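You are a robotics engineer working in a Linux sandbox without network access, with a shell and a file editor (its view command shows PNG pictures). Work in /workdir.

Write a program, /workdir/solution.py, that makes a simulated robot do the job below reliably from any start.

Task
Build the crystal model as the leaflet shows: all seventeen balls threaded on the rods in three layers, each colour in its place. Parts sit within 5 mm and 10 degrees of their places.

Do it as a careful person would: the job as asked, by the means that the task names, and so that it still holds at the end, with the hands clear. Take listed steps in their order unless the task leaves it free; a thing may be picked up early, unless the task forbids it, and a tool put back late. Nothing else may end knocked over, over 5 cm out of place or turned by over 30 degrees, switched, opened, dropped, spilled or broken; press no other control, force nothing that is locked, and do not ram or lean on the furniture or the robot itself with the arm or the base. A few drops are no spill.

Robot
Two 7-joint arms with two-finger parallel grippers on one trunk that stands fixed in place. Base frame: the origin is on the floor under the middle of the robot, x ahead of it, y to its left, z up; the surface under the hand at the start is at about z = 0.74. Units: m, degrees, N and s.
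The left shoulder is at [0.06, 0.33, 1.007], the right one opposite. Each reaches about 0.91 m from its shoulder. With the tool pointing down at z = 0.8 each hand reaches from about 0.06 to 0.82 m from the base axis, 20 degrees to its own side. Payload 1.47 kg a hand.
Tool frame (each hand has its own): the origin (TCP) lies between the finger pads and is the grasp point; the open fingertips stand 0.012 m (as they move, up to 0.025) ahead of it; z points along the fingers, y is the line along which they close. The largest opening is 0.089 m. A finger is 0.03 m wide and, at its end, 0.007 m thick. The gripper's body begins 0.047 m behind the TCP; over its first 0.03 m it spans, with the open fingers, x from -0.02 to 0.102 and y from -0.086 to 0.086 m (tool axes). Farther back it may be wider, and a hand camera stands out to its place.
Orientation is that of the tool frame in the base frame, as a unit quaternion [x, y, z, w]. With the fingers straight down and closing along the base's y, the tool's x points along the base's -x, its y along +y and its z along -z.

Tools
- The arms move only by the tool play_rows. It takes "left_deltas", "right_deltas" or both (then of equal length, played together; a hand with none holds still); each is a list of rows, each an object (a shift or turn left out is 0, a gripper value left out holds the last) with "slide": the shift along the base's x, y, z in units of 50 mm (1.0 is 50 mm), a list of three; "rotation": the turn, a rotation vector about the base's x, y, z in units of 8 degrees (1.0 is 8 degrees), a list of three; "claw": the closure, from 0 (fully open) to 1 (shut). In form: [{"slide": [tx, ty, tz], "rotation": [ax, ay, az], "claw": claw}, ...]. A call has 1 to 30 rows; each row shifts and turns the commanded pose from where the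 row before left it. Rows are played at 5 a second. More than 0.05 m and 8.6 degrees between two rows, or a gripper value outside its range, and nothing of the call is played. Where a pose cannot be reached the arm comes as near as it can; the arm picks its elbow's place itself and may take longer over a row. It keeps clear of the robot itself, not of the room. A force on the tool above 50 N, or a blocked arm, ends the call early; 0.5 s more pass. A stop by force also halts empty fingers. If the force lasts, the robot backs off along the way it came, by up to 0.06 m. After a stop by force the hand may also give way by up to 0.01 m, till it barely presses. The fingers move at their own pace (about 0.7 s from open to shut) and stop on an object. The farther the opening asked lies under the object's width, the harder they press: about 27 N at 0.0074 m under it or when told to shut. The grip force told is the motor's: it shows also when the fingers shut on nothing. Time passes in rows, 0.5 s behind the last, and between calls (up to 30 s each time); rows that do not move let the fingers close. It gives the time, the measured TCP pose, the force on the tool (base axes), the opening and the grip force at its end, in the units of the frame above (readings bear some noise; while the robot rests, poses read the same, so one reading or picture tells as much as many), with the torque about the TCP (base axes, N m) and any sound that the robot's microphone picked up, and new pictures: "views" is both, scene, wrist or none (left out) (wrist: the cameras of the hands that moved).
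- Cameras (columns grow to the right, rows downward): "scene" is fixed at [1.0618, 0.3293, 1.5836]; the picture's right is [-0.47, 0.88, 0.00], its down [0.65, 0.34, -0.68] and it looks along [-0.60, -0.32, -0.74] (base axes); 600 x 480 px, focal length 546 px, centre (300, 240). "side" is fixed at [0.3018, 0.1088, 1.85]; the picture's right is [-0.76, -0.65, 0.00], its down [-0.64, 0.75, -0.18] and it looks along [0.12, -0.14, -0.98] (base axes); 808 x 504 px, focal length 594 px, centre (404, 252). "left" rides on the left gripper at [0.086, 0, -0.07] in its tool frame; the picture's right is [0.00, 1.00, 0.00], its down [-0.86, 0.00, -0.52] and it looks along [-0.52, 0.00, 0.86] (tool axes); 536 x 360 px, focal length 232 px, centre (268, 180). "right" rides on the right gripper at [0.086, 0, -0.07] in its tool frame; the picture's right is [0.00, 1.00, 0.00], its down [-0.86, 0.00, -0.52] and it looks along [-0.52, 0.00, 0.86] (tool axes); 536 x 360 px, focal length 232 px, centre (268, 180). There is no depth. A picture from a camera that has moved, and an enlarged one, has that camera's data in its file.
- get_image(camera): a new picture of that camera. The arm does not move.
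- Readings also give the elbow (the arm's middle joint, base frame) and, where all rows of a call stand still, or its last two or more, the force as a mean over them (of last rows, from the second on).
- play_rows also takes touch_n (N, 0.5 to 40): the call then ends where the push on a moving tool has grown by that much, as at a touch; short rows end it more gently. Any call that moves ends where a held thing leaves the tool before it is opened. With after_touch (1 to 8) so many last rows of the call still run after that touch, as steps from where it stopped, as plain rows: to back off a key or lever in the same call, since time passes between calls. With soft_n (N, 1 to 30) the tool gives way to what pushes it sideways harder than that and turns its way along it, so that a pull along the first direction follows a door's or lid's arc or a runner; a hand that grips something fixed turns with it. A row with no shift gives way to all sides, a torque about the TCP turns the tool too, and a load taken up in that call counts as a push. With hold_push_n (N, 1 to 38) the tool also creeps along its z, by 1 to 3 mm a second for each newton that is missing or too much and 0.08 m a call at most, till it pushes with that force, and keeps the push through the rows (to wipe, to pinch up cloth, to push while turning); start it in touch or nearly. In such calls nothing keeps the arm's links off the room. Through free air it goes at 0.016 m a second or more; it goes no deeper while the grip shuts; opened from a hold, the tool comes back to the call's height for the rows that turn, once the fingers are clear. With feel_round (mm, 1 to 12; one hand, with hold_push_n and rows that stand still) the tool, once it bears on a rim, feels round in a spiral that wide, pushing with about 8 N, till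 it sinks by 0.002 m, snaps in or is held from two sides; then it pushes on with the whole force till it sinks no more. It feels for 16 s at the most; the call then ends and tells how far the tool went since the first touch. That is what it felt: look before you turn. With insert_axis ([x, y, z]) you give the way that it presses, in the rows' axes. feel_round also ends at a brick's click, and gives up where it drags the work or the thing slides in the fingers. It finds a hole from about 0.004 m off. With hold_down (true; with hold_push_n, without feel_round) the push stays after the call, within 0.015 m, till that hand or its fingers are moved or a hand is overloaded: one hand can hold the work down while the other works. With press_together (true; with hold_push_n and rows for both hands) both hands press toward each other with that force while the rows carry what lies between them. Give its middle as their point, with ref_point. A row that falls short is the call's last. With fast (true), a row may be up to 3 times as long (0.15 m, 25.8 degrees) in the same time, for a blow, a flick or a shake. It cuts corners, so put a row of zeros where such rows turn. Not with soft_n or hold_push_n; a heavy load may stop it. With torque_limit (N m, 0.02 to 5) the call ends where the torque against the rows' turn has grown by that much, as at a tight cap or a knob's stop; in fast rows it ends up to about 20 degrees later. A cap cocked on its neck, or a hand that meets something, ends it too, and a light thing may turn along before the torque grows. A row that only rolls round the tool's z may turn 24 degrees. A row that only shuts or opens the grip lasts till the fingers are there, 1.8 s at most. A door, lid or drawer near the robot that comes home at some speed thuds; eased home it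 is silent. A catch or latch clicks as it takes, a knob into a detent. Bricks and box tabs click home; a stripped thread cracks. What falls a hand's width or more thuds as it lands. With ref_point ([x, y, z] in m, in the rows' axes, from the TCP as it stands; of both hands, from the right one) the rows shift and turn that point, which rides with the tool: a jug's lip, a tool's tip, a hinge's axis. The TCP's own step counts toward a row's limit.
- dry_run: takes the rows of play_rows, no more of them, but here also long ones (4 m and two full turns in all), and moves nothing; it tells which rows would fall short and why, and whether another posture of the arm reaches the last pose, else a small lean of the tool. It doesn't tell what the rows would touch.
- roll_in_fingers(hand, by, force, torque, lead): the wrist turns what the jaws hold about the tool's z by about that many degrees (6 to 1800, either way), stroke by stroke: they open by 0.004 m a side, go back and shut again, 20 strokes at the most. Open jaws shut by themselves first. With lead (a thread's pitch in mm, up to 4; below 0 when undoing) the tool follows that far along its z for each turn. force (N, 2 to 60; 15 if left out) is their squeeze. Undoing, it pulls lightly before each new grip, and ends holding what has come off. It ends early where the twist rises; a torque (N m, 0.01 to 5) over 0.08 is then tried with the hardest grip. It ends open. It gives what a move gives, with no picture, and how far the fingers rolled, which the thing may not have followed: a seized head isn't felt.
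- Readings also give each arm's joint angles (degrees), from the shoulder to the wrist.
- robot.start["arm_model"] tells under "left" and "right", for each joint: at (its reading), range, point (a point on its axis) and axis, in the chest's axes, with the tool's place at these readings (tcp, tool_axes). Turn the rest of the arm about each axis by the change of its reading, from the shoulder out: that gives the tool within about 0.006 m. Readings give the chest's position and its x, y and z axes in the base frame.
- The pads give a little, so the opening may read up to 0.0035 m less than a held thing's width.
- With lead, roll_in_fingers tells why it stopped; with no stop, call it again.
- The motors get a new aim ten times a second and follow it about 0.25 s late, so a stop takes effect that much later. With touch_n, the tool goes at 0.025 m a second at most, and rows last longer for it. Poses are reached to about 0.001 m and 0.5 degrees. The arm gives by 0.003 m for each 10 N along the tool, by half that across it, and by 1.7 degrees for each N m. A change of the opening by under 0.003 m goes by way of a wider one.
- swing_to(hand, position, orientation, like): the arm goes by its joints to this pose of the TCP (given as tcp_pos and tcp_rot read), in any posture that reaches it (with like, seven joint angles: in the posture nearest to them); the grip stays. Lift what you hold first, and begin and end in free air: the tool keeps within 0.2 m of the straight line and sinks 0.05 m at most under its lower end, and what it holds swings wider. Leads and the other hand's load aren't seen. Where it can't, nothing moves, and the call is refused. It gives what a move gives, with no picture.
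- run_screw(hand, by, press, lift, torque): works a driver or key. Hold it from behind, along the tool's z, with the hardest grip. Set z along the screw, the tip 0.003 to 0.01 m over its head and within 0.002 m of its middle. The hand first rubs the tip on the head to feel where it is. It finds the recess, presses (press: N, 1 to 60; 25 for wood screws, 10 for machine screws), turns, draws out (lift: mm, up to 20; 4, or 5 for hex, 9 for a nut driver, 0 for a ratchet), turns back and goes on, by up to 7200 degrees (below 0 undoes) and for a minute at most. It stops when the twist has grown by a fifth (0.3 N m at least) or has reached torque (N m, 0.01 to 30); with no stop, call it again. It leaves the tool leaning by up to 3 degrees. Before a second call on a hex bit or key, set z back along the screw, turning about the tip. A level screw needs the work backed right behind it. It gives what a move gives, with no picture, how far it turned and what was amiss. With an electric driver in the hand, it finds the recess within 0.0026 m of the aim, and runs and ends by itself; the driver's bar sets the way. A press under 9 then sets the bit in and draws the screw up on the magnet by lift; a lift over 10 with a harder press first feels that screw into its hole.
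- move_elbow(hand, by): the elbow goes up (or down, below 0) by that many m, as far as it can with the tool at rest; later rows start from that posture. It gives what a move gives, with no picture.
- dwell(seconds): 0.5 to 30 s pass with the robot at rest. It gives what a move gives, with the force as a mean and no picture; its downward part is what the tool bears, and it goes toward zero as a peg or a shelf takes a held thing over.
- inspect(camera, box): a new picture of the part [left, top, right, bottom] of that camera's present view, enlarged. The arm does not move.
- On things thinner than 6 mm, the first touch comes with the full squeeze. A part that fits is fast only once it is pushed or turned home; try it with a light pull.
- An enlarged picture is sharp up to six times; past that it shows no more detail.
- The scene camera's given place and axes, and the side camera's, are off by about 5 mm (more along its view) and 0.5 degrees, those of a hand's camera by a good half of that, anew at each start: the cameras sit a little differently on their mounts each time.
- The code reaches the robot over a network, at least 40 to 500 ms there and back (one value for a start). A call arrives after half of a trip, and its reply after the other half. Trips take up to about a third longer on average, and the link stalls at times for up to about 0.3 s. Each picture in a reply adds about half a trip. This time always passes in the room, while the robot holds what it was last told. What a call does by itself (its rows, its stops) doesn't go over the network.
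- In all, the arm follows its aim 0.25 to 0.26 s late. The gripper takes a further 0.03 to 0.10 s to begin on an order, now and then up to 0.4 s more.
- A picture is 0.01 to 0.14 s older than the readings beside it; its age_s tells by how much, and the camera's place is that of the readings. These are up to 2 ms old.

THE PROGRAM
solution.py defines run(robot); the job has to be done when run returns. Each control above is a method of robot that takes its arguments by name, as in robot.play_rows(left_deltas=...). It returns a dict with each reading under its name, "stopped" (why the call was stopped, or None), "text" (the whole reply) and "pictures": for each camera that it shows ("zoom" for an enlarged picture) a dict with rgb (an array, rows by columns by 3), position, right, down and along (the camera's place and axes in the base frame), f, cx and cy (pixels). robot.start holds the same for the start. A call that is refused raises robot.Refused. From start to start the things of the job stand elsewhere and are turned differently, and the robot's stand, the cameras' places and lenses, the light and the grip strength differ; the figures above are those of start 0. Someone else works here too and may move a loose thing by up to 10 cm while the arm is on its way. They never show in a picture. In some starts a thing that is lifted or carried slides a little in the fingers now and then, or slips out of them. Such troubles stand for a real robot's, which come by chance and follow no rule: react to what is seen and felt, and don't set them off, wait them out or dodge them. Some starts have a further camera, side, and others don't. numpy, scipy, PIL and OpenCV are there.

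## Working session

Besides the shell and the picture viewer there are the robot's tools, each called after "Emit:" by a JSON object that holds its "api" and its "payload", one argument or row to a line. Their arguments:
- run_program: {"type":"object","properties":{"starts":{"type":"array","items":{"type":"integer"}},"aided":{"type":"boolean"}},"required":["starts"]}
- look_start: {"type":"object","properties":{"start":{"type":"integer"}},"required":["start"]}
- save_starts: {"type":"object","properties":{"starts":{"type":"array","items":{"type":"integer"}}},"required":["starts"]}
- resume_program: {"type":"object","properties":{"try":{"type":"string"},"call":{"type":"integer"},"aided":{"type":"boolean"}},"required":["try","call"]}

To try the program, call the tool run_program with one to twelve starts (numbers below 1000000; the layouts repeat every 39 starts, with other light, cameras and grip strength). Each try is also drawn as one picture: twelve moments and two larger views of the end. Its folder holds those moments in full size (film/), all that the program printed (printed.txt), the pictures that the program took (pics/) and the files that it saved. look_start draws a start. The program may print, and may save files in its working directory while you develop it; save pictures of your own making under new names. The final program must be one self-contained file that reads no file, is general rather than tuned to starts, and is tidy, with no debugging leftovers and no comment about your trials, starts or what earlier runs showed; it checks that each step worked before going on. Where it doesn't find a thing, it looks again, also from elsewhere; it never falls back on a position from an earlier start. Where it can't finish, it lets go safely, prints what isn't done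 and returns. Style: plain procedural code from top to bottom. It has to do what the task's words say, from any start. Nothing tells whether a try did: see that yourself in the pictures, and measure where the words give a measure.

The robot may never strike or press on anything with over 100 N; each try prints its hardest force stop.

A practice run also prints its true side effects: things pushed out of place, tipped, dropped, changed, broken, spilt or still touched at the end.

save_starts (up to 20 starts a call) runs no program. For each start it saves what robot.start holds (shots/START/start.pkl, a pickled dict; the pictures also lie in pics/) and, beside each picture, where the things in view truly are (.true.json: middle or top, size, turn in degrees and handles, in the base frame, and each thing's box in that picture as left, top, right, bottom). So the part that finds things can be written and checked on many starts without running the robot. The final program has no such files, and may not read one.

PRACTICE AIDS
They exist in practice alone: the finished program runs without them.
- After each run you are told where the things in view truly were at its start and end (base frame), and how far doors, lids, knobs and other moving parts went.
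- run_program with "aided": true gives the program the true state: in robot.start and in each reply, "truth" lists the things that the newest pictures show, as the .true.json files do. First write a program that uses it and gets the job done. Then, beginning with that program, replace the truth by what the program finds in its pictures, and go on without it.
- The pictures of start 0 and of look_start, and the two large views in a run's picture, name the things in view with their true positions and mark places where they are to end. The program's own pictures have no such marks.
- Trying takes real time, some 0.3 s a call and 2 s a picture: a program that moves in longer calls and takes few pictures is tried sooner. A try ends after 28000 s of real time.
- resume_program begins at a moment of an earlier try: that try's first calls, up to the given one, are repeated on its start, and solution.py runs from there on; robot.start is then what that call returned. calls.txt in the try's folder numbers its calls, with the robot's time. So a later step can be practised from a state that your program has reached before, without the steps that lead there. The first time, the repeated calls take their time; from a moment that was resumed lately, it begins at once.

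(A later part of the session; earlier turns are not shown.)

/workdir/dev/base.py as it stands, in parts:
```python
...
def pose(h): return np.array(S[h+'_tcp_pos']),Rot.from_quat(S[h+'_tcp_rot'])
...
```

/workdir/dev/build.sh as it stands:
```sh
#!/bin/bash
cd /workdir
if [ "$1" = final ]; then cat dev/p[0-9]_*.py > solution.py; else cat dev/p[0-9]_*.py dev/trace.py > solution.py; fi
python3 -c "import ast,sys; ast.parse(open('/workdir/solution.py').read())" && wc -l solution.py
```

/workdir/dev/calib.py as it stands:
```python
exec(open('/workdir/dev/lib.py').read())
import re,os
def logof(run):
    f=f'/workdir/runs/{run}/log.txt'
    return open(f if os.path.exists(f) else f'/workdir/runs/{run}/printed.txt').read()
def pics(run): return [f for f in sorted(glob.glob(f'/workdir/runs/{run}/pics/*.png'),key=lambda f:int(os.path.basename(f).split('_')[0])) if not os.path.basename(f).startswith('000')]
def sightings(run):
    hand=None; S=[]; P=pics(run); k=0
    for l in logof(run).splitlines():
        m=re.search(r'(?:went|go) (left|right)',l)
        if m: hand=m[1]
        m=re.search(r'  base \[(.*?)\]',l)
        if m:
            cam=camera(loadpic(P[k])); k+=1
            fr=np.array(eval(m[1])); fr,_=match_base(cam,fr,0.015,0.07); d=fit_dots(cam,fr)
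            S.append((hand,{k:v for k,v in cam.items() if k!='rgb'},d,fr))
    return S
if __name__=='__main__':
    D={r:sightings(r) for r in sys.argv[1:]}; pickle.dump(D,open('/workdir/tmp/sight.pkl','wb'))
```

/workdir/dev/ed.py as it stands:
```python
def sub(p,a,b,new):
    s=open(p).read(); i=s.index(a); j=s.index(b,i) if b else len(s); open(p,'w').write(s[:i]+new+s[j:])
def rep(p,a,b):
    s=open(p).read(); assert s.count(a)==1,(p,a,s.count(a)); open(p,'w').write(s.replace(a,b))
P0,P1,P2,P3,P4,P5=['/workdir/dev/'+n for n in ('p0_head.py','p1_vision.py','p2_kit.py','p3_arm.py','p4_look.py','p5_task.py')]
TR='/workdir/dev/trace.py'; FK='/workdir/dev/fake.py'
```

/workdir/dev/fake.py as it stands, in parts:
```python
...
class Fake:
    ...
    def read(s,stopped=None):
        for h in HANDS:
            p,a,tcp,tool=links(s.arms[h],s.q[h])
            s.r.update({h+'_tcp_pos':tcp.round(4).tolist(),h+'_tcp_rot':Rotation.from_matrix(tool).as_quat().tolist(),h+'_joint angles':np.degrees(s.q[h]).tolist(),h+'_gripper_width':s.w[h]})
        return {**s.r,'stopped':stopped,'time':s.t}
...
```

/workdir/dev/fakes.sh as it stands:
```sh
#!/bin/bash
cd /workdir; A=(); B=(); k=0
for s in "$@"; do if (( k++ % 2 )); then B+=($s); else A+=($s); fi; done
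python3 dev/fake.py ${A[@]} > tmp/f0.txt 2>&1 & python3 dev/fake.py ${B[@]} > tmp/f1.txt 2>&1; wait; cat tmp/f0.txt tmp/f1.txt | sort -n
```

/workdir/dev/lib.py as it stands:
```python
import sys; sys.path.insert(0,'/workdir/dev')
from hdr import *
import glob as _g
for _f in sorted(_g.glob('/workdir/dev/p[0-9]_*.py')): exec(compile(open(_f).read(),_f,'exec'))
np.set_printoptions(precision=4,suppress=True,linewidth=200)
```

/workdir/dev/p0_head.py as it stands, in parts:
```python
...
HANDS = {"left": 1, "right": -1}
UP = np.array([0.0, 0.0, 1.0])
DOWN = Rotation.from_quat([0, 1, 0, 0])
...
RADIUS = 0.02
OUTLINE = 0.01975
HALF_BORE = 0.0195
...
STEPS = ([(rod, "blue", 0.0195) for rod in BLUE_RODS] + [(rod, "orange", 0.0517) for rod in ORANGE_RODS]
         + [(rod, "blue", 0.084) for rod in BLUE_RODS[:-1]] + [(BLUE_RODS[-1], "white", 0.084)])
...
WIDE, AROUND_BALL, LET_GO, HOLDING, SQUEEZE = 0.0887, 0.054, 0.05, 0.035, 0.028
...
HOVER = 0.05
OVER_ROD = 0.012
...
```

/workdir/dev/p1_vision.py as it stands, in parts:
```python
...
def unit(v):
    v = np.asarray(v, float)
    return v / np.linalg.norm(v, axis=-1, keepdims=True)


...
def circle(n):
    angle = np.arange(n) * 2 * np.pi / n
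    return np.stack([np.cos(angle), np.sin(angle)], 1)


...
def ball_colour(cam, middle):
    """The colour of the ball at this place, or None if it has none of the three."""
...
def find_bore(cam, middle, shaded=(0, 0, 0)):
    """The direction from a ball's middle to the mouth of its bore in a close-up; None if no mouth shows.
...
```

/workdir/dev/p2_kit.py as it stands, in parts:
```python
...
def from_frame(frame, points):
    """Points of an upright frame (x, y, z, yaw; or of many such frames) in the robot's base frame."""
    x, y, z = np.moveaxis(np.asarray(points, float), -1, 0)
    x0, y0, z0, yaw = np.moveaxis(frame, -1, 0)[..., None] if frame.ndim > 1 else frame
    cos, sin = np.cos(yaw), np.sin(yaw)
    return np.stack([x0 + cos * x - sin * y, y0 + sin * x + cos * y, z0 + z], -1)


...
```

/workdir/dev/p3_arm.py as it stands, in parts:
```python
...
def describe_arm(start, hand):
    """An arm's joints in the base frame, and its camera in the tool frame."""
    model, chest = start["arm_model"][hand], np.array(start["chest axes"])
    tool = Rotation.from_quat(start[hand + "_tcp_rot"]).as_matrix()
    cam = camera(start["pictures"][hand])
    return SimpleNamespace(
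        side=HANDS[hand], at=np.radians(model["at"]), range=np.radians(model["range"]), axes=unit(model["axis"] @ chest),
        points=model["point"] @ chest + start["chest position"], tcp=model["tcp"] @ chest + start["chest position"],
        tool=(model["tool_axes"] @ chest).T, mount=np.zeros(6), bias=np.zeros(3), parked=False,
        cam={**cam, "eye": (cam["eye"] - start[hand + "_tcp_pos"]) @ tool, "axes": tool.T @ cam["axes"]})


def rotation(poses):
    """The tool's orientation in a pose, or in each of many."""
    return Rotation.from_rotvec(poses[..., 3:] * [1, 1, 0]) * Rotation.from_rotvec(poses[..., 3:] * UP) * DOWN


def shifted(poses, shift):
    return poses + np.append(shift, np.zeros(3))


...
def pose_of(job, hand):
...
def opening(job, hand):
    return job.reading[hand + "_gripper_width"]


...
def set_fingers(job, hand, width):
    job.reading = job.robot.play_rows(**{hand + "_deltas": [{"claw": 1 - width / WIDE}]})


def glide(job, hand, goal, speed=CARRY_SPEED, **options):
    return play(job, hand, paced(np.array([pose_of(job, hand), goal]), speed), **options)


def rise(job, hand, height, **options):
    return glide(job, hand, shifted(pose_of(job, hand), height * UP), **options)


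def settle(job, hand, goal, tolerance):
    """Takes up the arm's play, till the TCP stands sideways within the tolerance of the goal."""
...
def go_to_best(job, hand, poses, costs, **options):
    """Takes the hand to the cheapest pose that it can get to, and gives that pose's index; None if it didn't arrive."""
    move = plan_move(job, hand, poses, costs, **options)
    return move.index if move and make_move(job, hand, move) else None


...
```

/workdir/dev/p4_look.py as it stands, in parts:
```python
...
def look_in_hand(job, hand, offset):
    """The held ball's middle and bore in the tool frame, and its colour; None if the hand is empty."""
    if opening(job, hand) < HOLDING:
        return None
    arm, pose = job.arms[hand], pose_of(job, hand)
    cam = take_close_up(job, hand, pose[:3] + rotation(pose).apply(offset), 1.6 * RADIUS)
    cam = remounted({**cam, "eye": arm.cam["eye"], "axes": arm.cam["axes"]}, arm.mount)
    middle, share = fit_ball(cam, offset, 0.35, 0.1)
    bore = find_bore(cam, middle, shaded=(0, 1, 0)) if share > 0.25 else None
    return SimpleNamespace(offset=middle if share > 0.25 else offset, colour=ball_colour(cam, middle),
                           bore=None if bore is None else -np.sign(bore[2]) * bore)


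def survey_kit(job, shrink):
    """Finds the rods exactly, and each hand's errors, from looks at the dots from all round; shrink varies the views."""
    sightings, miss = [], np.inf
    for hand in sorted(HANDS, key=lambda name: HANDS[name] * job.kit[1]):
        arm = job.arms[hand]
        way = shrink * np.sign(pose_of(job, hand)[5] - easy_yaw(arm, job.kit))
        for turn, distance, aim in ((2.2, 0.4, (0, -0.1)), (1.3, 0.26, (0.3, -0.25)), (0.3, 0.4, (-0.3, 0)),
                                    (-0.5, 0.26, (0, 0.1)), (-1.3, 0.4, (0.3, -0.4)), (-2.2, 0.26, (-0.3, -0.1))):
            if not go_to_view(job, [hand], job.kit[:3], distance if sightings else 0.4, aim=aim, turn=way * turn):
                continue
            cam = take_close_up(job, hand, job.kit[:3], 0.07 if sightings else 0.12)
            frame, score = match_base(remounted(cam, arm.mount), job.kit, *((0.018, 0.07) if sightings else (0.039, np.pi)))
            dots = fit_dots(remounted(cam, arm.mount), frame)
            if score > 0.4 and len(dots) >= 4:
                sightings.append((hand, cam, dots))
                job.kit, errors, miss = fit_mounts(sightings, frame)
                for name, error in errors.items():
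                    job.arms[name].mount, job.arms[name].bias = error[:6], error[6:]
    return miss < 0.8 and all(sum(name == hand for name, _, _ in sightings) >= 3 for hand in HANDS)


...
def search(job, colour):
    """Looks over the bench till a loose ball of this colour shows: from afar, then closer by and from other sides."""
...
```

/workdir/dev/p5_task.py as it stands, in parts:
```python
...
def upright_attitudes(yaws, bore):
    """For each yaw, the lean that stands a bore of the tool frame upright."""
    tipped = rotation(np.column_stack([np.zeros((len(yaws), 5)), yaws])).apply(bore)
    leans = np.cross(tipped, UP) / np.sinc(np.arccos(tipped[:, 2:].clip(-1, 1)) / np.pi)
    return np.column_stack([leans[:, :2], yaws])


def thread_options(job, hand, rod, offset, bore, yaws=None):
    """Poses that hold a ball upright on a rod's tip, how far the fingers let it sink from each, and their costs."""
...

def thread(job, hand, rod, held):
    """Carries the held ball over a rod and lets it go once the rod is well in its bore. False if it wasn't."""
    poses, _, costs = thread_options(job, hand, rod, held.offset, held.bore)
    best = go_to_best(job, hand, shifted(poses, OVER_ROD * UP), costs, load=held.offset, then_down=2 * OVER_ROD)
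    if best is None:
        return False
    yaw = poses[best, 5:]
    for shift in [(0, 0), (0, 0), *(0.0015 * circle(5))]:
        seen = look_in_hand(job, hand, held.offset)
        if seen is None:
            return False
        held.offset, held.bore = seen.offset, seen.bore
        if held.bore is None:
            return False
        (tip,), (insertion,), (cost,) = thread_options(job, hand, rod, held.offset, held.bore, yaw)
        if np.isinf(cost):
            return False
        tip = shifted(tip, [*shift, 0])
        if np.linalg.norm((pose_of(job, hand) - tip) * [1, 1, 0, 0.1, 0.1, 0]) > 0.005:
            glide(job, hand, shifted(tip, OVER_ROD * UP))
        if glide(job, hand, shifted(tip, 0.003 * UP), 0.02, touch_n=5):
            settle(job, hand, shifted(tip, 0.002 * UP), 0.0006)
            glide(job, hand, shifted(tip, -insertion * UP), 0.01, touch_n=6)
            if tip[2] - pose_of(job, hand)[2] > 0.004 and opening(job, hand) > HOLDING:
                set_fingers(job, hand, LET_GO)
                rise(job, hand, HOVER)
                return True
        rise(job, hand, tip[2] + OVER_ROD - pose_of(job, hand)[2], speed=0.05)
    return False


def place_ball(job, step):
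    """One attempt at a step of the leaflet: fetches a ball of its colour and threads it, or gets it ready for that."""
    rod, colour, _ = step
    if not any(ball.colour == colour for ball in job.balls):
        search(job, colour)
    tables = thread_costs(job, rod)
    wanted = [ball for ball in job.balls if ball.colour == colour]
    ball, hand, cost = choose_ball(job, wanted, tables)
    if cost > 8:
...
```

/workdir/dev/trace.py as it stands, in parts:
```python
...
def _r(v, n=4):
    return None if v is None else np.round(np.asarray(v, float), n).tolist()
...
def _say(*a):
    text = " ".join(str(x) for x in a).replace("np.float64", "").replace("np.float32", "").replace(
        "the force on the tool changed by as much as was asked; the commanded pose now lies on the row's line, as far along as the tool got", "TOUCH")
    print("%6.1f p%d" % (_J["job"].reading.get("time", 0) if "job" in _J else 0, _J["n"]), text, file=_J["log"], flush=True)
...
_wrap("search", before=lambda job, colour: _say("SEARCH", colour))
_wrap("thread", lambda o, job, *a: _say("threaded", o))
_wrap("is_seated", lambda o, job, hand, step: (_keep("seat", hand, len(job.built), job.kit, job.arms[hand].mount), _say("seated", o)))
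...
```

View /workdir/runs/011_start102/film.png

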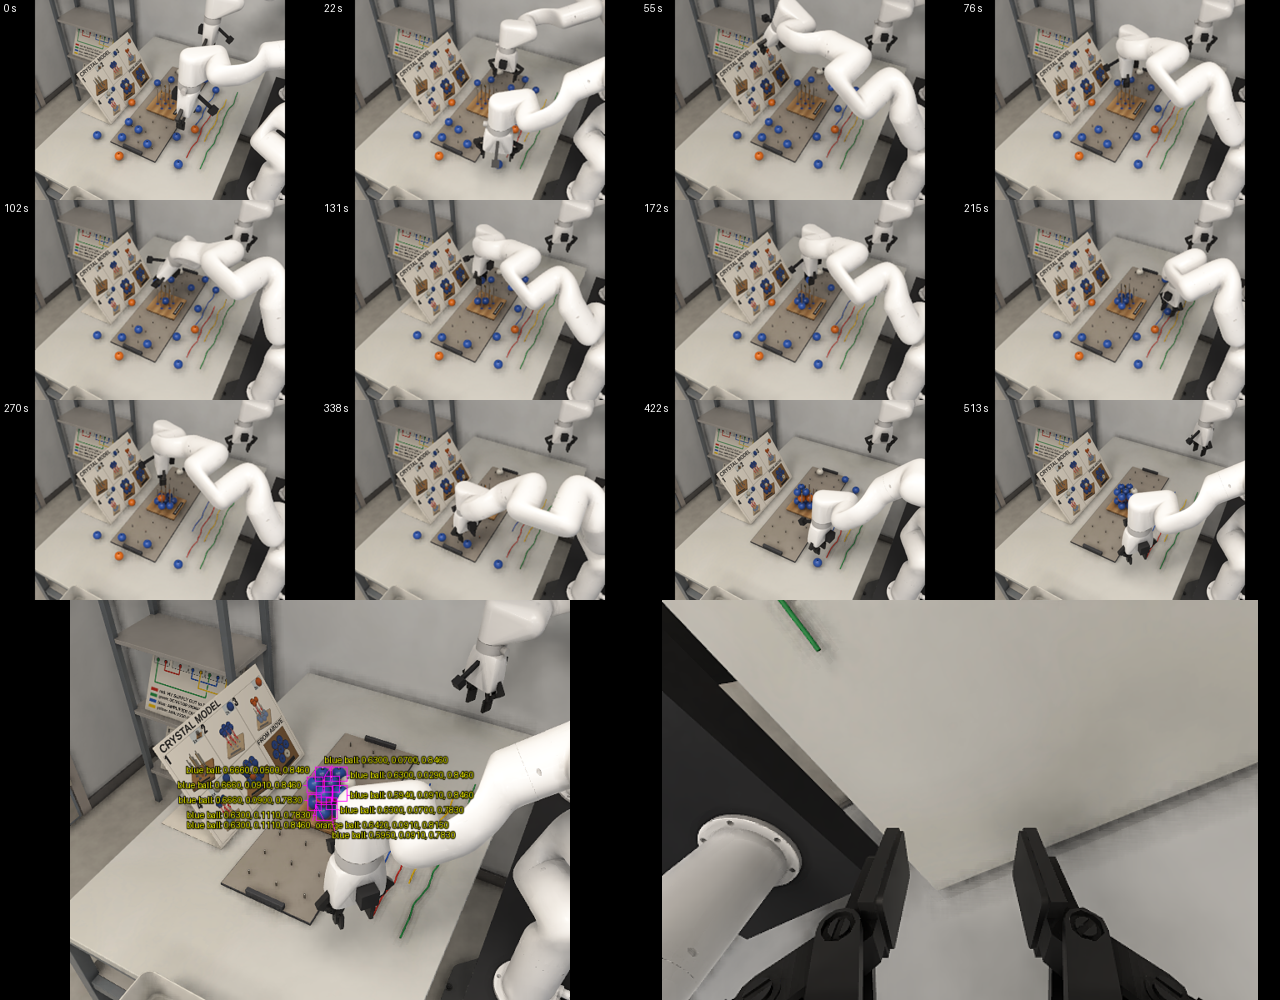

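```bash
cd /workdir; grep -n -B14 -A22 "left the tool" runs/011_start102/log.txt | cut -c1-210; for s in 119 123 53; do echo == $s; grep STOP runs/011_start$s/log.txt | cut -c1-230; done
```

```text
298- 397.0 p92   in hand ('blue', [-4.7, 0.4, 12.5], [0.41, -0.01, -0.91]) was [-5.3, 0.3, 12.9] w 0.0396
299- 401.9 p92     fingers 0.05 at [0.6658, 0.0497, 0.8958] F [-1.2, -0.4, -1.1]
300- 404.1 p92 threaded True
301- 404.1 p93 seated True
302- 404.1 p93 === step 13 blue [0.0, 0.041] known 4
303- 404.1 p93 choose ('blue', [0.4152, 0.3691, 0.7596], [0.0, 0.0, 1.0], (0.92)) left 0.28
304- 404.1 p93   plan left ([0.4152, 0.3691, 0.8191, 0.0, 0.0, 166.0], (0.28)) best 0.28
305- 407.5 p93   went left  at [0.4161, 0.3713, 0.8183] q [-34.0, -6.0, 28.0, 150.0, 4.0, 35.0, -24.0]
306- 407.5 p95   look True ('blue', [0.4147, 0.3694, 0.7596], [0.01, 0.01, 1.0], (0.92))
307- 407.5 p95   plan left ([0.4147, 0.3694, 0.8191, 0.0, 0.0, 166.0], (-0.22)) best -0.22
308- 411.8 p95     fingers 0.028 at [0.4152, 0.3693, 0.7685] F [-0.1, 0.9, 0.4]
309- 414.3 p96   in hand ('white', [-0.0, 0.0, 9.5], None) was [-0.0, 0.0, 9.5] w 0.0364
310- 414.3 p96 put down
311- 414.3 p96   plan left ([0.46, 0.0697, 0.8191, 0.0, -0.0, 167.0], (0.09)) best 0.09
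312: 415.4 p96     STOP left stopped in row 2 (left hand): the held thing left the tool; the commanded pose is now the measured one at [0.4174, 0.3594, 0.8178, -0.0, -0.0, 166.0] aim [0.46, 0.0697, 0.8191, 0.0,
313- 415.4 p96   went left FAILED at [0.4174, 0.3594, 0.8178] q [-33.0, -6.0, 28.0, 151.0, 6.0, 34.0, -23.0]
314- 415.4 p96 DROPPED left [0.4174, 0.3594, 0.8178, -0.0, -0.0, 166.0]
315- 422.1 p97   noted 5 known {'blue': 4, 'orange': 0, 'white': 1}
316- 422.1 p98   noted 3 known {'blue': 4, 'orange': 0, 'white': 1}
317- 422.1 p99   noted 1 known {'blue': 4, 'orange': 0, 'white': 1}
318- 422.1 p99 === step 13 blue [0.0, 0.041] known 5
319- 422.1 p99 choose ('blue', [0.4206, 0.3632, 0.7596], [0.0, 0.0, 1.0], (0.98)) left 0.24
320- 422.1 p99   plan left ([0.4206, 0.3632, 0.8191, 0.0, 0.0, 165.0], (0.24)) best 0.24
321- 425.1 p99   went left  at [0.42, 0.3634, 0.8194] q [-32.0, -6.0, 27.0, 150.0, 5.0, 35.0, -24.0]
322- 425.1 p101   look True ('blue', [0.4207, 0.3631, 0.7596], [-0.0, 0.0, 1.0], (0.98))
323- 425.1 p101   plan left ([0.4207, 0.3631, 0.8191, 0.0, 0.0, 165.0], (-0.17)) best -0.17
324- 429.5 p101     fingers 0.028 at [0.4212, 0.3631, 0.7693] F [0.4, 0.2, -0.4]
325- 431.8 p102   in hand ('blue', [-0.6, 0.3, 10.4], [0.03, -0.01, -1.0]) was [-0.0, 0.0, 9.5] w 0.0391
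326- 431.8 p102   plan left ([0.6308, 0.1106, 0.9138, -1.0, -1.0, 119.0], (0.19)) best 0.19
327- 436.1 p102   went left  at [0.6304, 0.1112, 0.9128] q [-8.0, 34.0, 38.0, 87.0, -22.0, 65.0, -27.0]
328- 436.1 p103   in hand ('blue', [-0.6, 0.3, 10.4], [0.03, -0.02, -1.0]) was [-0.6, 0.3, 10.4] w 0.0391
329- 441.9 p103     fingers 0.05 at [0.6301, 0.1102, 0.8917] F [0.3, 2.7, 0.6]
330- 444.1 p103 threaded True
331- 444.1 p104 seated True
332- 444.1 p104 === step 14 blue [0.0, -0.041] known 4
333- 444.1 p104 choose ('blue', [0.4361, -0.1605, 0.7596], [0.0, 0.0, 1.0], (0.89)) right 1.16
334- 444.1 p104   plan left ([0.39, 0.4488, 0.94, -0.0, -0.0, 140.0], (0.17)) best 0.17
== 119
  84.9 p20     STOP right stopped in row 9 (right hand): TOUCH at [0.5404, -0.2648, 0.7786, -41.0, -19.0, 117.0] aim [0.5398, -0.2648, 0.7746, -41.0, -19.0, 117.0] F [0.1, 1.0, -0.2] w 0.0387
 107.7 p24     STOP right stopped in row 7 (right hand): TOUCH at [0.5768, -0.03, 0.9007, 2.0, -23.0, 200.0] aim [0.5769, -0.0312, 0.896, 2.0, -24.0, 200.0] F [-1.8, 1.4, -0.2] w 0.0386
 190.2 p40     STOP right stopped in row 6 (right hand): TOUCH at [0.5812, 0.0115, 0.8992, 1.0, 1.0, 294.0] aim [0.5811, 0.0114, 0.8924, 1.0, 1.0, 293.0] F [-1.2, -0.2, 0.1] w 0.0391
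 195.6 p41     STOP right stopped in row 7 (right hand): TOUCH at [0.5805, 0.0114, 0.8981, 1.0, 1.0, 293.0] aim [0.5812, 0.0114, 0.8924, 1.0, 1.0, 293.0] F [-0.9, 0.1, -1.7] w 0.0391
 201.1 p42     STOP right stopped in row 6 (right hand): TOUCH at [0.5826, 0.0114, 0.9005, 1.0, 1.0, 293.0] aim [0.5827, 0.0114, 0.8924, 1.0, 1.0, 293.0] F [-0.5, 0.3, 0.6] w 0.0391
 207.5 p43     STOP right stopped in row 6 (right hand): TOUCH at [0.5821, 0.0126, 0.9005, 1.0, 1.0, 293.0] aim [0.5816, 0.0128, 0.8924, 1.0, 1.0, 293.0] F [0.0, -0.4, -1.1] w 0.0391
 242.6 p49     STOP right stopped in row 7 (right hand): TOUCH at [0.5805, -0.0712, 0.8993, 1.0, 0.0, 246.0] aim [0.5814, -0.0718, 0.8924, 1.0, -0.0, 246.0] F [-0.1, -0.5, -0.3] w 0.0388
 248.9 p50     STOP right stopped in row 6 (right hand): TOUCH at [0.5811, -0.0719, 0.8999, 1.0, 0.0, 246.0] aim [0.5814, -0.0718, 0.8924, 1.0, -0.0, 246.0] F [-2.0, 1.1, 0.2] w 0.0388
 258.1 p51     STOP right stopped in row 5 (right hand): TOUCH at [0.5825, -0.0713, 0.9008, 1.0, -0.0, 246.0] aim [0.5829, -0.0718, 0.8924, 1.0, -0.0, 246.0] F [0.5, 0.0, 0.8] w 0.0388
 264.5 p52     STOP right stopped in row 6 (right hand): TOUCH at [0.5816, -0.0707, 0.9002, 4.0, -1.0, 246.0] aim [0.5817, -0.0707, 0.8921, 3.0, -1.0, 246.0] F [0.0, -0.1, 0.0] w 0.0388
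 270.2 p53     STOP right stopped in row 8 (right hand): TOUCH at [0.5791, -0.0711, 0.8978, 4.0, -1.0, 246.0] aim [0.58, -0.0714, 0.8921, 4.0, -1.0, 246.0] F [-0.3, 0.1, -0.2] w 0.0388
 570.4 p110     STOP left stopped in row 11 (left hand): TOUCH at [0.4053, 0.0687, 0.7754, 8.0, -19.0, 233.0] aim [0.4053, 0.0679, 0.7713, 8.0, -18.0, 233.0] F [-0.3, -0.3, 0.8] w 0.0394
== 123
  83.4 p18     STOP right stopped in row 10 (right hand): TOUCH at [0.6263, -0.2493, 0.7788, -1.0, 20.0, 178.0] aim [0.6258, -0.2491, 0.7754, -1.0, 20.0, 178.0] F [-1.1, -0.5, -0.1] w 0.0386
 163.4 p37     STOP right stopped in row 8 (right hand): TOUCH at [0.5832, -0.0466, 0.8988, 24.0, -1.0, 130.0] aim [0.5827, -0.0462, 0.8936, 24.0, -1.0, 129.0] F [-1.0, -0.5, 0.2] w 0.0395
 455.6 p104     STOP left stopped in row 6 (left hand): TOUCH at [0.5434, -0.1013, 0.8983, -0.0, -2.0, 229.0] aim [0.5433, -0.1015, 0.8929, 0.0, -2.0, 228.0] F [-0.6, 1.0, 0.3] w 0.039
 462.4 p105     STOP left stopped in row 6 (left hand): TOUCH at [0.5442, -0.1011, 0.8984, -2.0, -0.0, 228.0] aim [0.5436, -0.1012, 0.893, -2.0, -0.0, 228.0] F [0.2, 1.4, -0.1] w 0.039
 470.4 p106     STOP left stopped in row 5 (left hand): TOUCH at [0.5454, -0.1006, 0.8986, -3.0, 1.0, 228.0] aim [0.5453, -0.101, 0.8933, -3.0, 1.0, 228.0] F [-1.1, 0.9, 0.3] w 0.039
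== 53
 358.0 p66     STOP left stopped in row 9 (left hand): TOUCH at [0.5543, 0.3117, 0.779, -2.0, 28.0, 177.0] aim [0.5549, 0.3109, 0.7753, -3.0, 28.0, 178.0] F [-0.3, -0.5, -0.4] w 0.0387
 382.0 p69     STOP left stopped in row 10 (left hand): TOUCH at [0.5507, 0.3107, 0.7777, 0.0, 20.0, 178.0] aim [0.5498, 0.3102, 0.7738, 0.0, 20.0, 178.0] F [0.0, -0.7, 0.8] w 0.0392
 496.5 p89     STOP right stopped in row 11 (right hand): TOUCH at [0.4031, 0.125, 0.7706, -13.0, -15.0, 152.0] aim [0.4028, 0.1251, 0.7667, -13.0, -15.0, 152.0] F [1.0, 0.0, 0.1] w 0.0385
 549.0 p98     STOP right stopped in row 7 (right hand): TOUCH at [0.5825, 0.1105, 0.8998, -1.0, -12.0, 170.0] aim [0.5809, 0.1102, 0.8951, -1.0, -12.0, 170.0] F [0.3, 0.0, 0.3] w 0.0397
 639.1 p114     STOP right stopped in row 7 (right hand): TOUCH at [0.546, 0.0507, 0.8968, 2.0, 0.0, 238.0] aim [0.5459, 0.0499, 0.8921, 2.0, -0.0, 238.0] F [-1.9, 1.7, -0.1] w 0.0386
```

```bash
cd /workdir; grep "kit " runs/011_start119/log.txt | tail -1; awk '$1>180 && $1<282' runs/011_start119/log.txt | grep -E "in hand|STOP|fingers 0.05|step" | sed 's/stopped in row.*TOUCH//' | cut -c1-170; echo;  grep "kit " runs/011_start123/log.txt | tail -1;  awk '$1>445' runs/011_start123/log.txt | grep -E "in hand|STOP|fingers 0.05|step" | sed 's/stopped in row.*TOUCH//'| cut -c1-170
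```

```text
  53.2 p12   kit 7 [0.5804, -0.0299, 0.7642, 0.0006] {'left': [-2.0, 0.3, -6.6, -4.0, 3.8, 0.3, 0.0, 0.5, -0.1], 'right': [1.2, 1.2, 7.1, -0.5, 1.1, 1.7, -0.0, -0.5, 0.1]} 0.29
 183.3 p40   in hand ('blue', [-0.7, -0.9, 9.1], [0.02, -0.01, -1.0]) was [-0.8, -0.9, 9.2] w 0.0391
 190.2 p40     STOP right  at [0.5812, 0.0115, 0.8992, 1.0, 1.0, 294.0] aim [0.5811, 0.0114, 0.8924, 1.0, 1.0, 293.0] F [-1.2, -0.2, 0.1] w 0.0391
 191.6 p41   in hand ('blue', [-0.6, -1.0, 9.1], [0.02, -0.01, -1.0]) was [-0.7, -0.9, 9.1] w 0.0391
 195.6 p41     STOP right  at [0.5805, 0.0114, 0.8981, 1.0, 1.0, 293.0] aim [0.5812, 0.0114, 0.8924, 1.0, 1.0, 293.0] F [-0.9, 0.1, -1.7] w 0.0391
 197.0 p42   in hand ('blue', [-0.6, -0.9, 9.0], [0.02, -0.01, -1.0]) was [-0.6, -1.0, 9.1] w 0.0391
 201.1 p42     STOP right  at [0.5826, 0.0114, 0.9005, 1.0, 1.0, 293.0] aim [0.5827, 0.0114, 0.8924, 1.0, 1.0, 293.0] F [-0.5, 0.3, 0.6] w 0.0391
 202.6 p43   in hand ('blue', [-0.6, -0.9, 9.1], [0.02, -0.01, -1.0]) was [-0.6, -0.9, 9.0] w 0.0391
 207.5 p43     STOP right  at [0.5821, 0.0126, 0.9005, 1.0, 1.0, 293.0] aim [0.5816, 0.0128, 0.8924, 1.0, 1.0, 293.0] F [0.0, -0.4, -1.1] w 0.0391
 208.8 p44   in hand ('blue', [-0.6, -1.0, 9.0], [0.02, -0.01, -1.0]) was [-0.6, -0.9, 9.1] w 0.0391
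 216.9 p44     fingers 0.05 at [0.5802, 0.0116, 0.8923] F [0.1, -2.6, 0.3]
 219.4 p45 === step 4 blue [0.0, -0.041] known 14
 231.2 p48   in hand ('blue', [-0.4, -1.0, 10.1], [0.0, -0.01, -1.0]) was [-0.0, 0.0, 9.5] w 0.0388
 235.6 p49   in hand ('blue', [-0.2, -0.9, 9.8], [0.02, -0.01, -1.0]) was [-0.4, -1.0, 10.1] w 0.0388
 242.6 p49     STOP right  at [0.5805, -0.0712, 0.8993, 1.0, 0.0, 246.0] aim [0.5814, -0.0718, 0.8924, 1.0, -0.0, 246.0] F [-0.1, -0.5, -0.3] w 0.0388
 244.1 p50   in hand ('blue', [-0.2, -0.9, 9.8], [0.02, -0.01, -1.0]) was [-0.2, -0.9, 9.8] w 0.0388
 248.9 p50     STOP right  at [0.5811, -0.0719, 0.8999, 1.0, 0.0, 246.0] aim [0.5814, -0.0718, 0.8924, 1.0, -0.0, 246.0] F [-2.0, 1.1, 0.2] w 0.0388
 250.3 p51   in hand ('blue', [-0.2, -0.9, 9.8], [0.02, -0.01, -1.0]) was [-0.2, -0.9, 9.8] w 0.0388
 258.1 p51     STOP right  at [0.5825, -0.0713, 0.9008, 1.0, -0.0, 246.0] aim [0.5829, -0.0718, 0.8924, 1.0, -0.0, 246.0] F [0.5, 0.0, 0.8] w 0.0388
 259.4 p52   in hand ('blue', [-0.2, -0.9, 9.7], [0.06, -0.01, -1.0]) was [-0.2, -0.9, 9.8] w 0.0388
 264.5 p52     STOP right  at [0.5816, -0.0707, 0.9002, 4.0, -1.0, 246.0] aim [0.5817, -0.0707, 0.8921, 3.0, -1.0, 246.0] F [0.0, -0.1, 0.0] w 0.0388
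 265.9 p53   in hand ('blue', [-0.2, -1.0, 9.6], [0.08, -0.01, -1.0]) was [-0.2, -0.9, 9.7] w 0.0388
 270.2 p53     STOP right  at [0.5791, -0.0711, 0.8978, 4.0, -1.0, 246.0] aim [0.58, -0.0714, 0.8921, 4.0, -1.0, 246.0] F [-0.3, 0.1, -0.2] w 0.0388
 271.6 p54   in hand ('blue', [-0.1, -0.9, 8.7], [0.09, -0.08, -0.99]) was [-0.2, -1.0, 9.6] w 0.0388
 277.9 p54     fingers 0.05 at [0.5804, -0.0724, 0.8923] F [-0.4, 2.7, 0.7]
 280.4 p55 === step 5 blue [-0.036, 0.02] known 13

  57.6 p12   kit 7 [0.5798, -0.0796, 0.7637, 0.0004] {'left': [2.0, -2.5, 2.0, -4.1, -1.5, -3.8, -0.1, -0.4, 0.1], 'right': [-1.3, -0.9, 5.9, -2.2, 0.1, 1.8, 0.1, 0.4, -0.1]} 0.35
 447.1 p103   in hand ('white', [1.1, -0.2, 9.6], [0.02, 0.02, -1.0]) was [-0.0, 0.0, 9.5] w 0.039
 450.3 p104   in hand ('white', [1.0, -0.2, 9.7], [0.02, 0.02, -1.0]) was [1.1, -0.2, 9.6] w 0.039
 455.6 p104     STOP left  at [0.5434, -0.1013, 0.8983, -0.0, -2.0, 229.0] aim [0.5433, -0.1015, 0.8929, 0.0, -2.0, 228.0] F [-0.6, 1.0, 0.3] w 0.039
 456.9 p105   in hand ('white', [1.1, -0.2, 9.6], [-0.03, 0.02, -1.0]) was [1.0, -0.2, 9.7] w 0.039
 462.4 p105     STOP left  at [0.5442, -0.1011, 0.8984, -2.0, -0.0, 228.0] aim [0.5436, -0.1012, 0.893, -2.0, -0.0, 228.0] F [0.2, 1.4, -0.1] w 0.039
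 463.6 p106   in hand ('white', [1.0, -0.2, 9.7], [-0.05, 0.02, -1.0]) was [1.1, -0.2, 9.6] w 0.039
 470.4 p106     STOP left  at [0.5454, -0.1006, 0.8986, -3.0, 1.0, 228.0] aim [0.5453, -0.101, 0.8933, -3.0, 1.0, 228.0] F [-1.1, 0.9, 0.3] w 0.039
 471.6 p107   in hand ('white', [1.1, -0.2, 9.6], [-0.05, 0.02, -1.0]) was [1.0, -0.2, 9.7] w 0.039
 478.4 p107     fingers 0.05 at [0.5441, -0.0996, 0.8933] F [2.1, -0.3, 0.2]
```

```bash
cd /workdir; cat > dev/rel.py <<'EOF'
"""Ball-minus-rod at release, in the tool frame."""
exec(open('/workdir/dev/calib.py').read().split("if __name__")[0])
def releases(run):
    out=[]; stops=0
    for l in logof(run).splitlines():
        if m:=re.search(r"kit \d (\[.*?\]) (\{.*\})",l): kit=np.array(eval(m[1])); err=eval(m[2])
        if m:=re.search(r"=== step (\d+)",l): k=int(m[1]); stops=0
        if m:=re.search(r"plan (left|right) \((\[.*?\])",l): hand=m[1]; pose=np.array(eval(m[2])); pose[3:]=np.radians(pose[3:])
        if m:=re.search(r"in hand \('(\w+)', (\[.*?\]), (\[.*?\])",l): off=np.array(eval(m[2]))/1000; bore=unit(eval(m[3])); col=m[1]
        if 'STOP' in l and 'TOUCH' in l: stops+=1
        if (m:=re.search(r"fingers 0.05 at (\[.*?\]) F (\[.*?\])",l)) and eval(m[1])[2]>0.87:
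            p=np.array(eval(m[1])); F=np.array(eval(m[2]))
            a=upright_attitudes(pose[5:],bore)[0]; R=rotation(np.r_[p,a]); rod=from_frame(kit,STEPS[k][0])+np.array(err[hand][6:])/1000
            d=p+R.apply(off)-rod; Y=Rotation.from_rotvec(pose[5]*UP)*DOWN
            out.append((hand,k,col,np.degrees(pose[5]),off*1000,Y.inv().apply(d)[:2]*1000,Y.inv().apply(F)[:2],stops))
    return out
if __name__=='__main__':
    for run in sys.argv[1:]:
        R=releases(run)
        for h in HANDS:
            r=[x for x in R if x[0]==h]
            if r: print(run,h,len(r),'offy %.1f'%np.mean([x[4][1] for x in r]),'d',np.mean([x[5] for x in r],0).round(1),'F',np.mean([x[6] for x in r],0).round(1),'sdF',np.std([x[6] for x in r],0).round(1),'stops',[x[7] for x in r if x[7]], 'white',[(x[4].round(1).tolist(),x[5].round(1).tolist(),x[6].round(1).tolist()) for x in r if x[2]=='white'])
EOF
python3 dev/rel.py $(cd runs; ls -d 011*)
```

```text
011_start102 left 14 offy 0.3 d [0.1 0.1] F [-0.8 -0.6] sdF [0.8 1.2] stops [1, 1] white []
011_start102 right 3 offy 0.1 d [1.2 0.3] F [3.4 0.2] sdF [0.4 2. ] stops [] white [([2.0, 0.1, 10.5], [0.9, 0.6], [3.8, -2.1])]
011_start119 left 10 offy 0.2 d [0.3 0.3] F [0.2 0.9] sdF [1.4 1. ] stops [] white [([-0.4, 0.2, 9.2], [0.4, 0.2], [0.7, 0.1])]
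011_start119 right 7 offy -0.9 d [-0.3 -0.9] F [-0.7 -1.8] sdF [1.7 0.7] stops [1, 4, 5] white []
011_start123 left 6 offy -0.2 d [ 0.6 -0.4] F [ 1.2 -0.1] sdF [0.8 1.1] stops [3] white [([1.1, -0.2, 9.6], [1.2, -0.7], [1.2, 1.8])]
011_start123 right 11 offy 0.3 d [0.1 0.4] F [0.4 1.5] sdF [0.7 1.2] stops [1] white []
011_start53 left 12 offy 0.4 d [0.5 0.3] F [0.9 0.7] sdF [1.1 1.1] stops [] white []
011_start53 right 5 offy -0.3 d [-0.5 -0.3] F [ 0.1 -1.6] sdF [1.5 1.2] stops [1, 1] white [([-1.1, -0.3, 9.0], [-0.3, -0.9], [-0.1, -0.5])]
011_start70 left 14 offy -0.3 d [ 0.6 -0.3] F [ 2.1 -0.6] sdF [1.1 1.1] stops [] white [([-5.1, -0.3, 12.9], [1.0, -0.3], [2.9, 0.2])]
011_start70 right 3 offy -0.0 d [-0.  0.] F [ 0.1 -0.2] sdF [0.2 0.4] stops [] white []
011_start98 left 12 offy -0.1 d [-0.1 -0. ] F [ 0.  -0.4] sdF [0.7 0.8] stops [] white [([-5.1, -0.1, 11.9], [0.1, 0.4], [0.8, -0.3])]
011_start98 right 5 offy -0.3 d [ 0.6 -0.2] F [ 2.  -0.3] sdF [0.9 2.2] stops [] white []
```

```bash
cd /workdir; cat > tmp/e3.py <<'EOF'
import sys; sys.path.insert(0,'/workdir/dev')
from ed import *
rep(P0,'OUTLINE = 0.01975','OUTLINE = 0.01983')
rep(P3,'bias=np.zeros(3), parked=False','bias=np.zeros(3), trim=np.zeros(3), parked=False')
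sub(P4,'    bore = find_bore(cam, middle, shaded','def survey_kit','''    seen = SimpleNamespace(offset=offset, bore=None, colour=ball_colour(cam, middle))
    if share > 0.25:
        # The fingers centre the ball between them.
        seen.offset = middle * [1, 0, 1] - arm.trim
        bore = find_bore(cam, middle, shaded=(0, 1, 0))
        seen.bore = None if bore is None else -np.sign(bore[2]) * bore
    return seen


''')
sub(P5,'def thread(job','def place_ball','''def thread(job, hand, rod, held):
    """Carries the held ball over a rod and lets it go once the rod is well in its bore. False if it wasn't.

    A ball that meets the rod's tip is tried again a little aside. Where it went on trims the hand's aim for the next.
    """
    poses, _, costs = thread_options(job, hand, rod, held.offset, held.bore)
    best = go_to_best(job, hand, shifted(poses, OVER_ROD * UP), costs, load=held.offset, then_down=2 * OVER_ROD)
    if best is None:
        return False
    yaw = poses[best, 5:]
    for shift in [(0, 0), (0, 0), *(0.0015 * circle(5)[[0, 2, 4, 1, 3]]), *(0.0028 * circle(7)[[0, 3, 6, 2, 5, 1, 4]])]:
        seen = look_in_hand(job, hand, held.offset)
        if seen is None:
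            return False
        held.offset, held.bore = seen.offset, seen.bore
        if held.bore is None:
            return False
        (aim,), (insertion,), (cost,) = thread_options(job, hand, rod, held.offset, held.bore, yaw)
        if np.isinf(cost):
            return False
        tip = shifted(aim, [*shift, 0])
        if np.linalg.norm((pose_of(job, hand) - tip) * [1, 1, 0, 0.1, 0.1, 0]) > 0.005:
            glide(job, hand, shifted(tip, OVER_ROD * UP))
        if glide(job, hand, shifted(tip, 0.003 * UP), 0.02, touch_n=5):
            settle(job, hand, shifted(tip, 0.002 * UP), 0.0006)
            glide(job, hand, shifted(tip, -insertion * UP), 0.01, touch_n=6)
            off_x, off_y, off_z = (pose_of(job, hand) - aim)[:3]
            if off_z < -0.004 and opening(job, hand) > HOLDING:
                job.arms[hand].trim += 0.5 * rotation(aim).inv().apply([off_x, off_y, 0])
                set_fingers(job, hand, LET_GO)
                rise(job, hand, HOVER)
                return True
        rise(job, hand, tip[2] + OVER_ROD - pose_of(job, hand)[2], speed=0.05)
    return False


''')
rep(TR,'_say("threaded", o)','_say("threaded", o, _r(job.arms[a[0]].trim * 1000, 1))')
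EOF
python3 tmp/e3.py; dev/fakes.sh 3 7; dev/build.sh; grep -E "=== step|choose|put down|look False|threaded" runs/011_start53/log.txt | cut -c1-130 | awk '{ if ($3=="===") {printf "\n%s s%s ", $1,$5} else if ($3=="choose") printf "%s %s ", $(NF-1), $NF; else printf "%s ", $3 $4}'
```

```text
3 built 17 t 618 cpu 19 grips 19 looks 22 sw 20 d8 5 gap 0.0010 wall 0.077 apart 0.30 [87. 69.] short 0
7 built 17 t 599 cpu 18 grips 19 looks 22 sw 13 d8 4 gap -0.0003 wall 0.114 apart 0.30 [71. 64.] short 0
1323 solution.py

68.8 s0 left 0.52 threadedTrue 
101.6 s1 left 0.25 lookFalse 
105.4 s1 left 0.65 threadedTrue 
130.0 s2 left 0.53 threadedTrue 
157.4 s3 left 0.26 threadedTrue 
183.7 s4 left 0.38 threadedTrue 
211.5 s5 left 0.38 threadedTrue 
239.6 s6 left 0.45 threadedTrue 
267.2 s7 left 0.79 threadedTrue 
304.6 s8 left 0.53 threadedTrue 
335.0 s9 left 0.87 threadedFalse putdown 
360.9 s9 left 3.23 putdown 
384.9 s9 left 0.36 threadedTrue 
409.7 s10 left 0.46 threadedTrue 
435.8 s11 left 0.16 threadedTrue 
464.5 s12 right 1.02 threadedFalse putdown 
499.4 s12 right 0.26 threadedTrue 
523.8 s13 right 0.49 threadedTrue 
561.1 s14 right 0.37 threadedTrue 
587.0 s15 right 0.33 threadedTrue 
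614.1 s16 right 0.24 threadedTrue 
```

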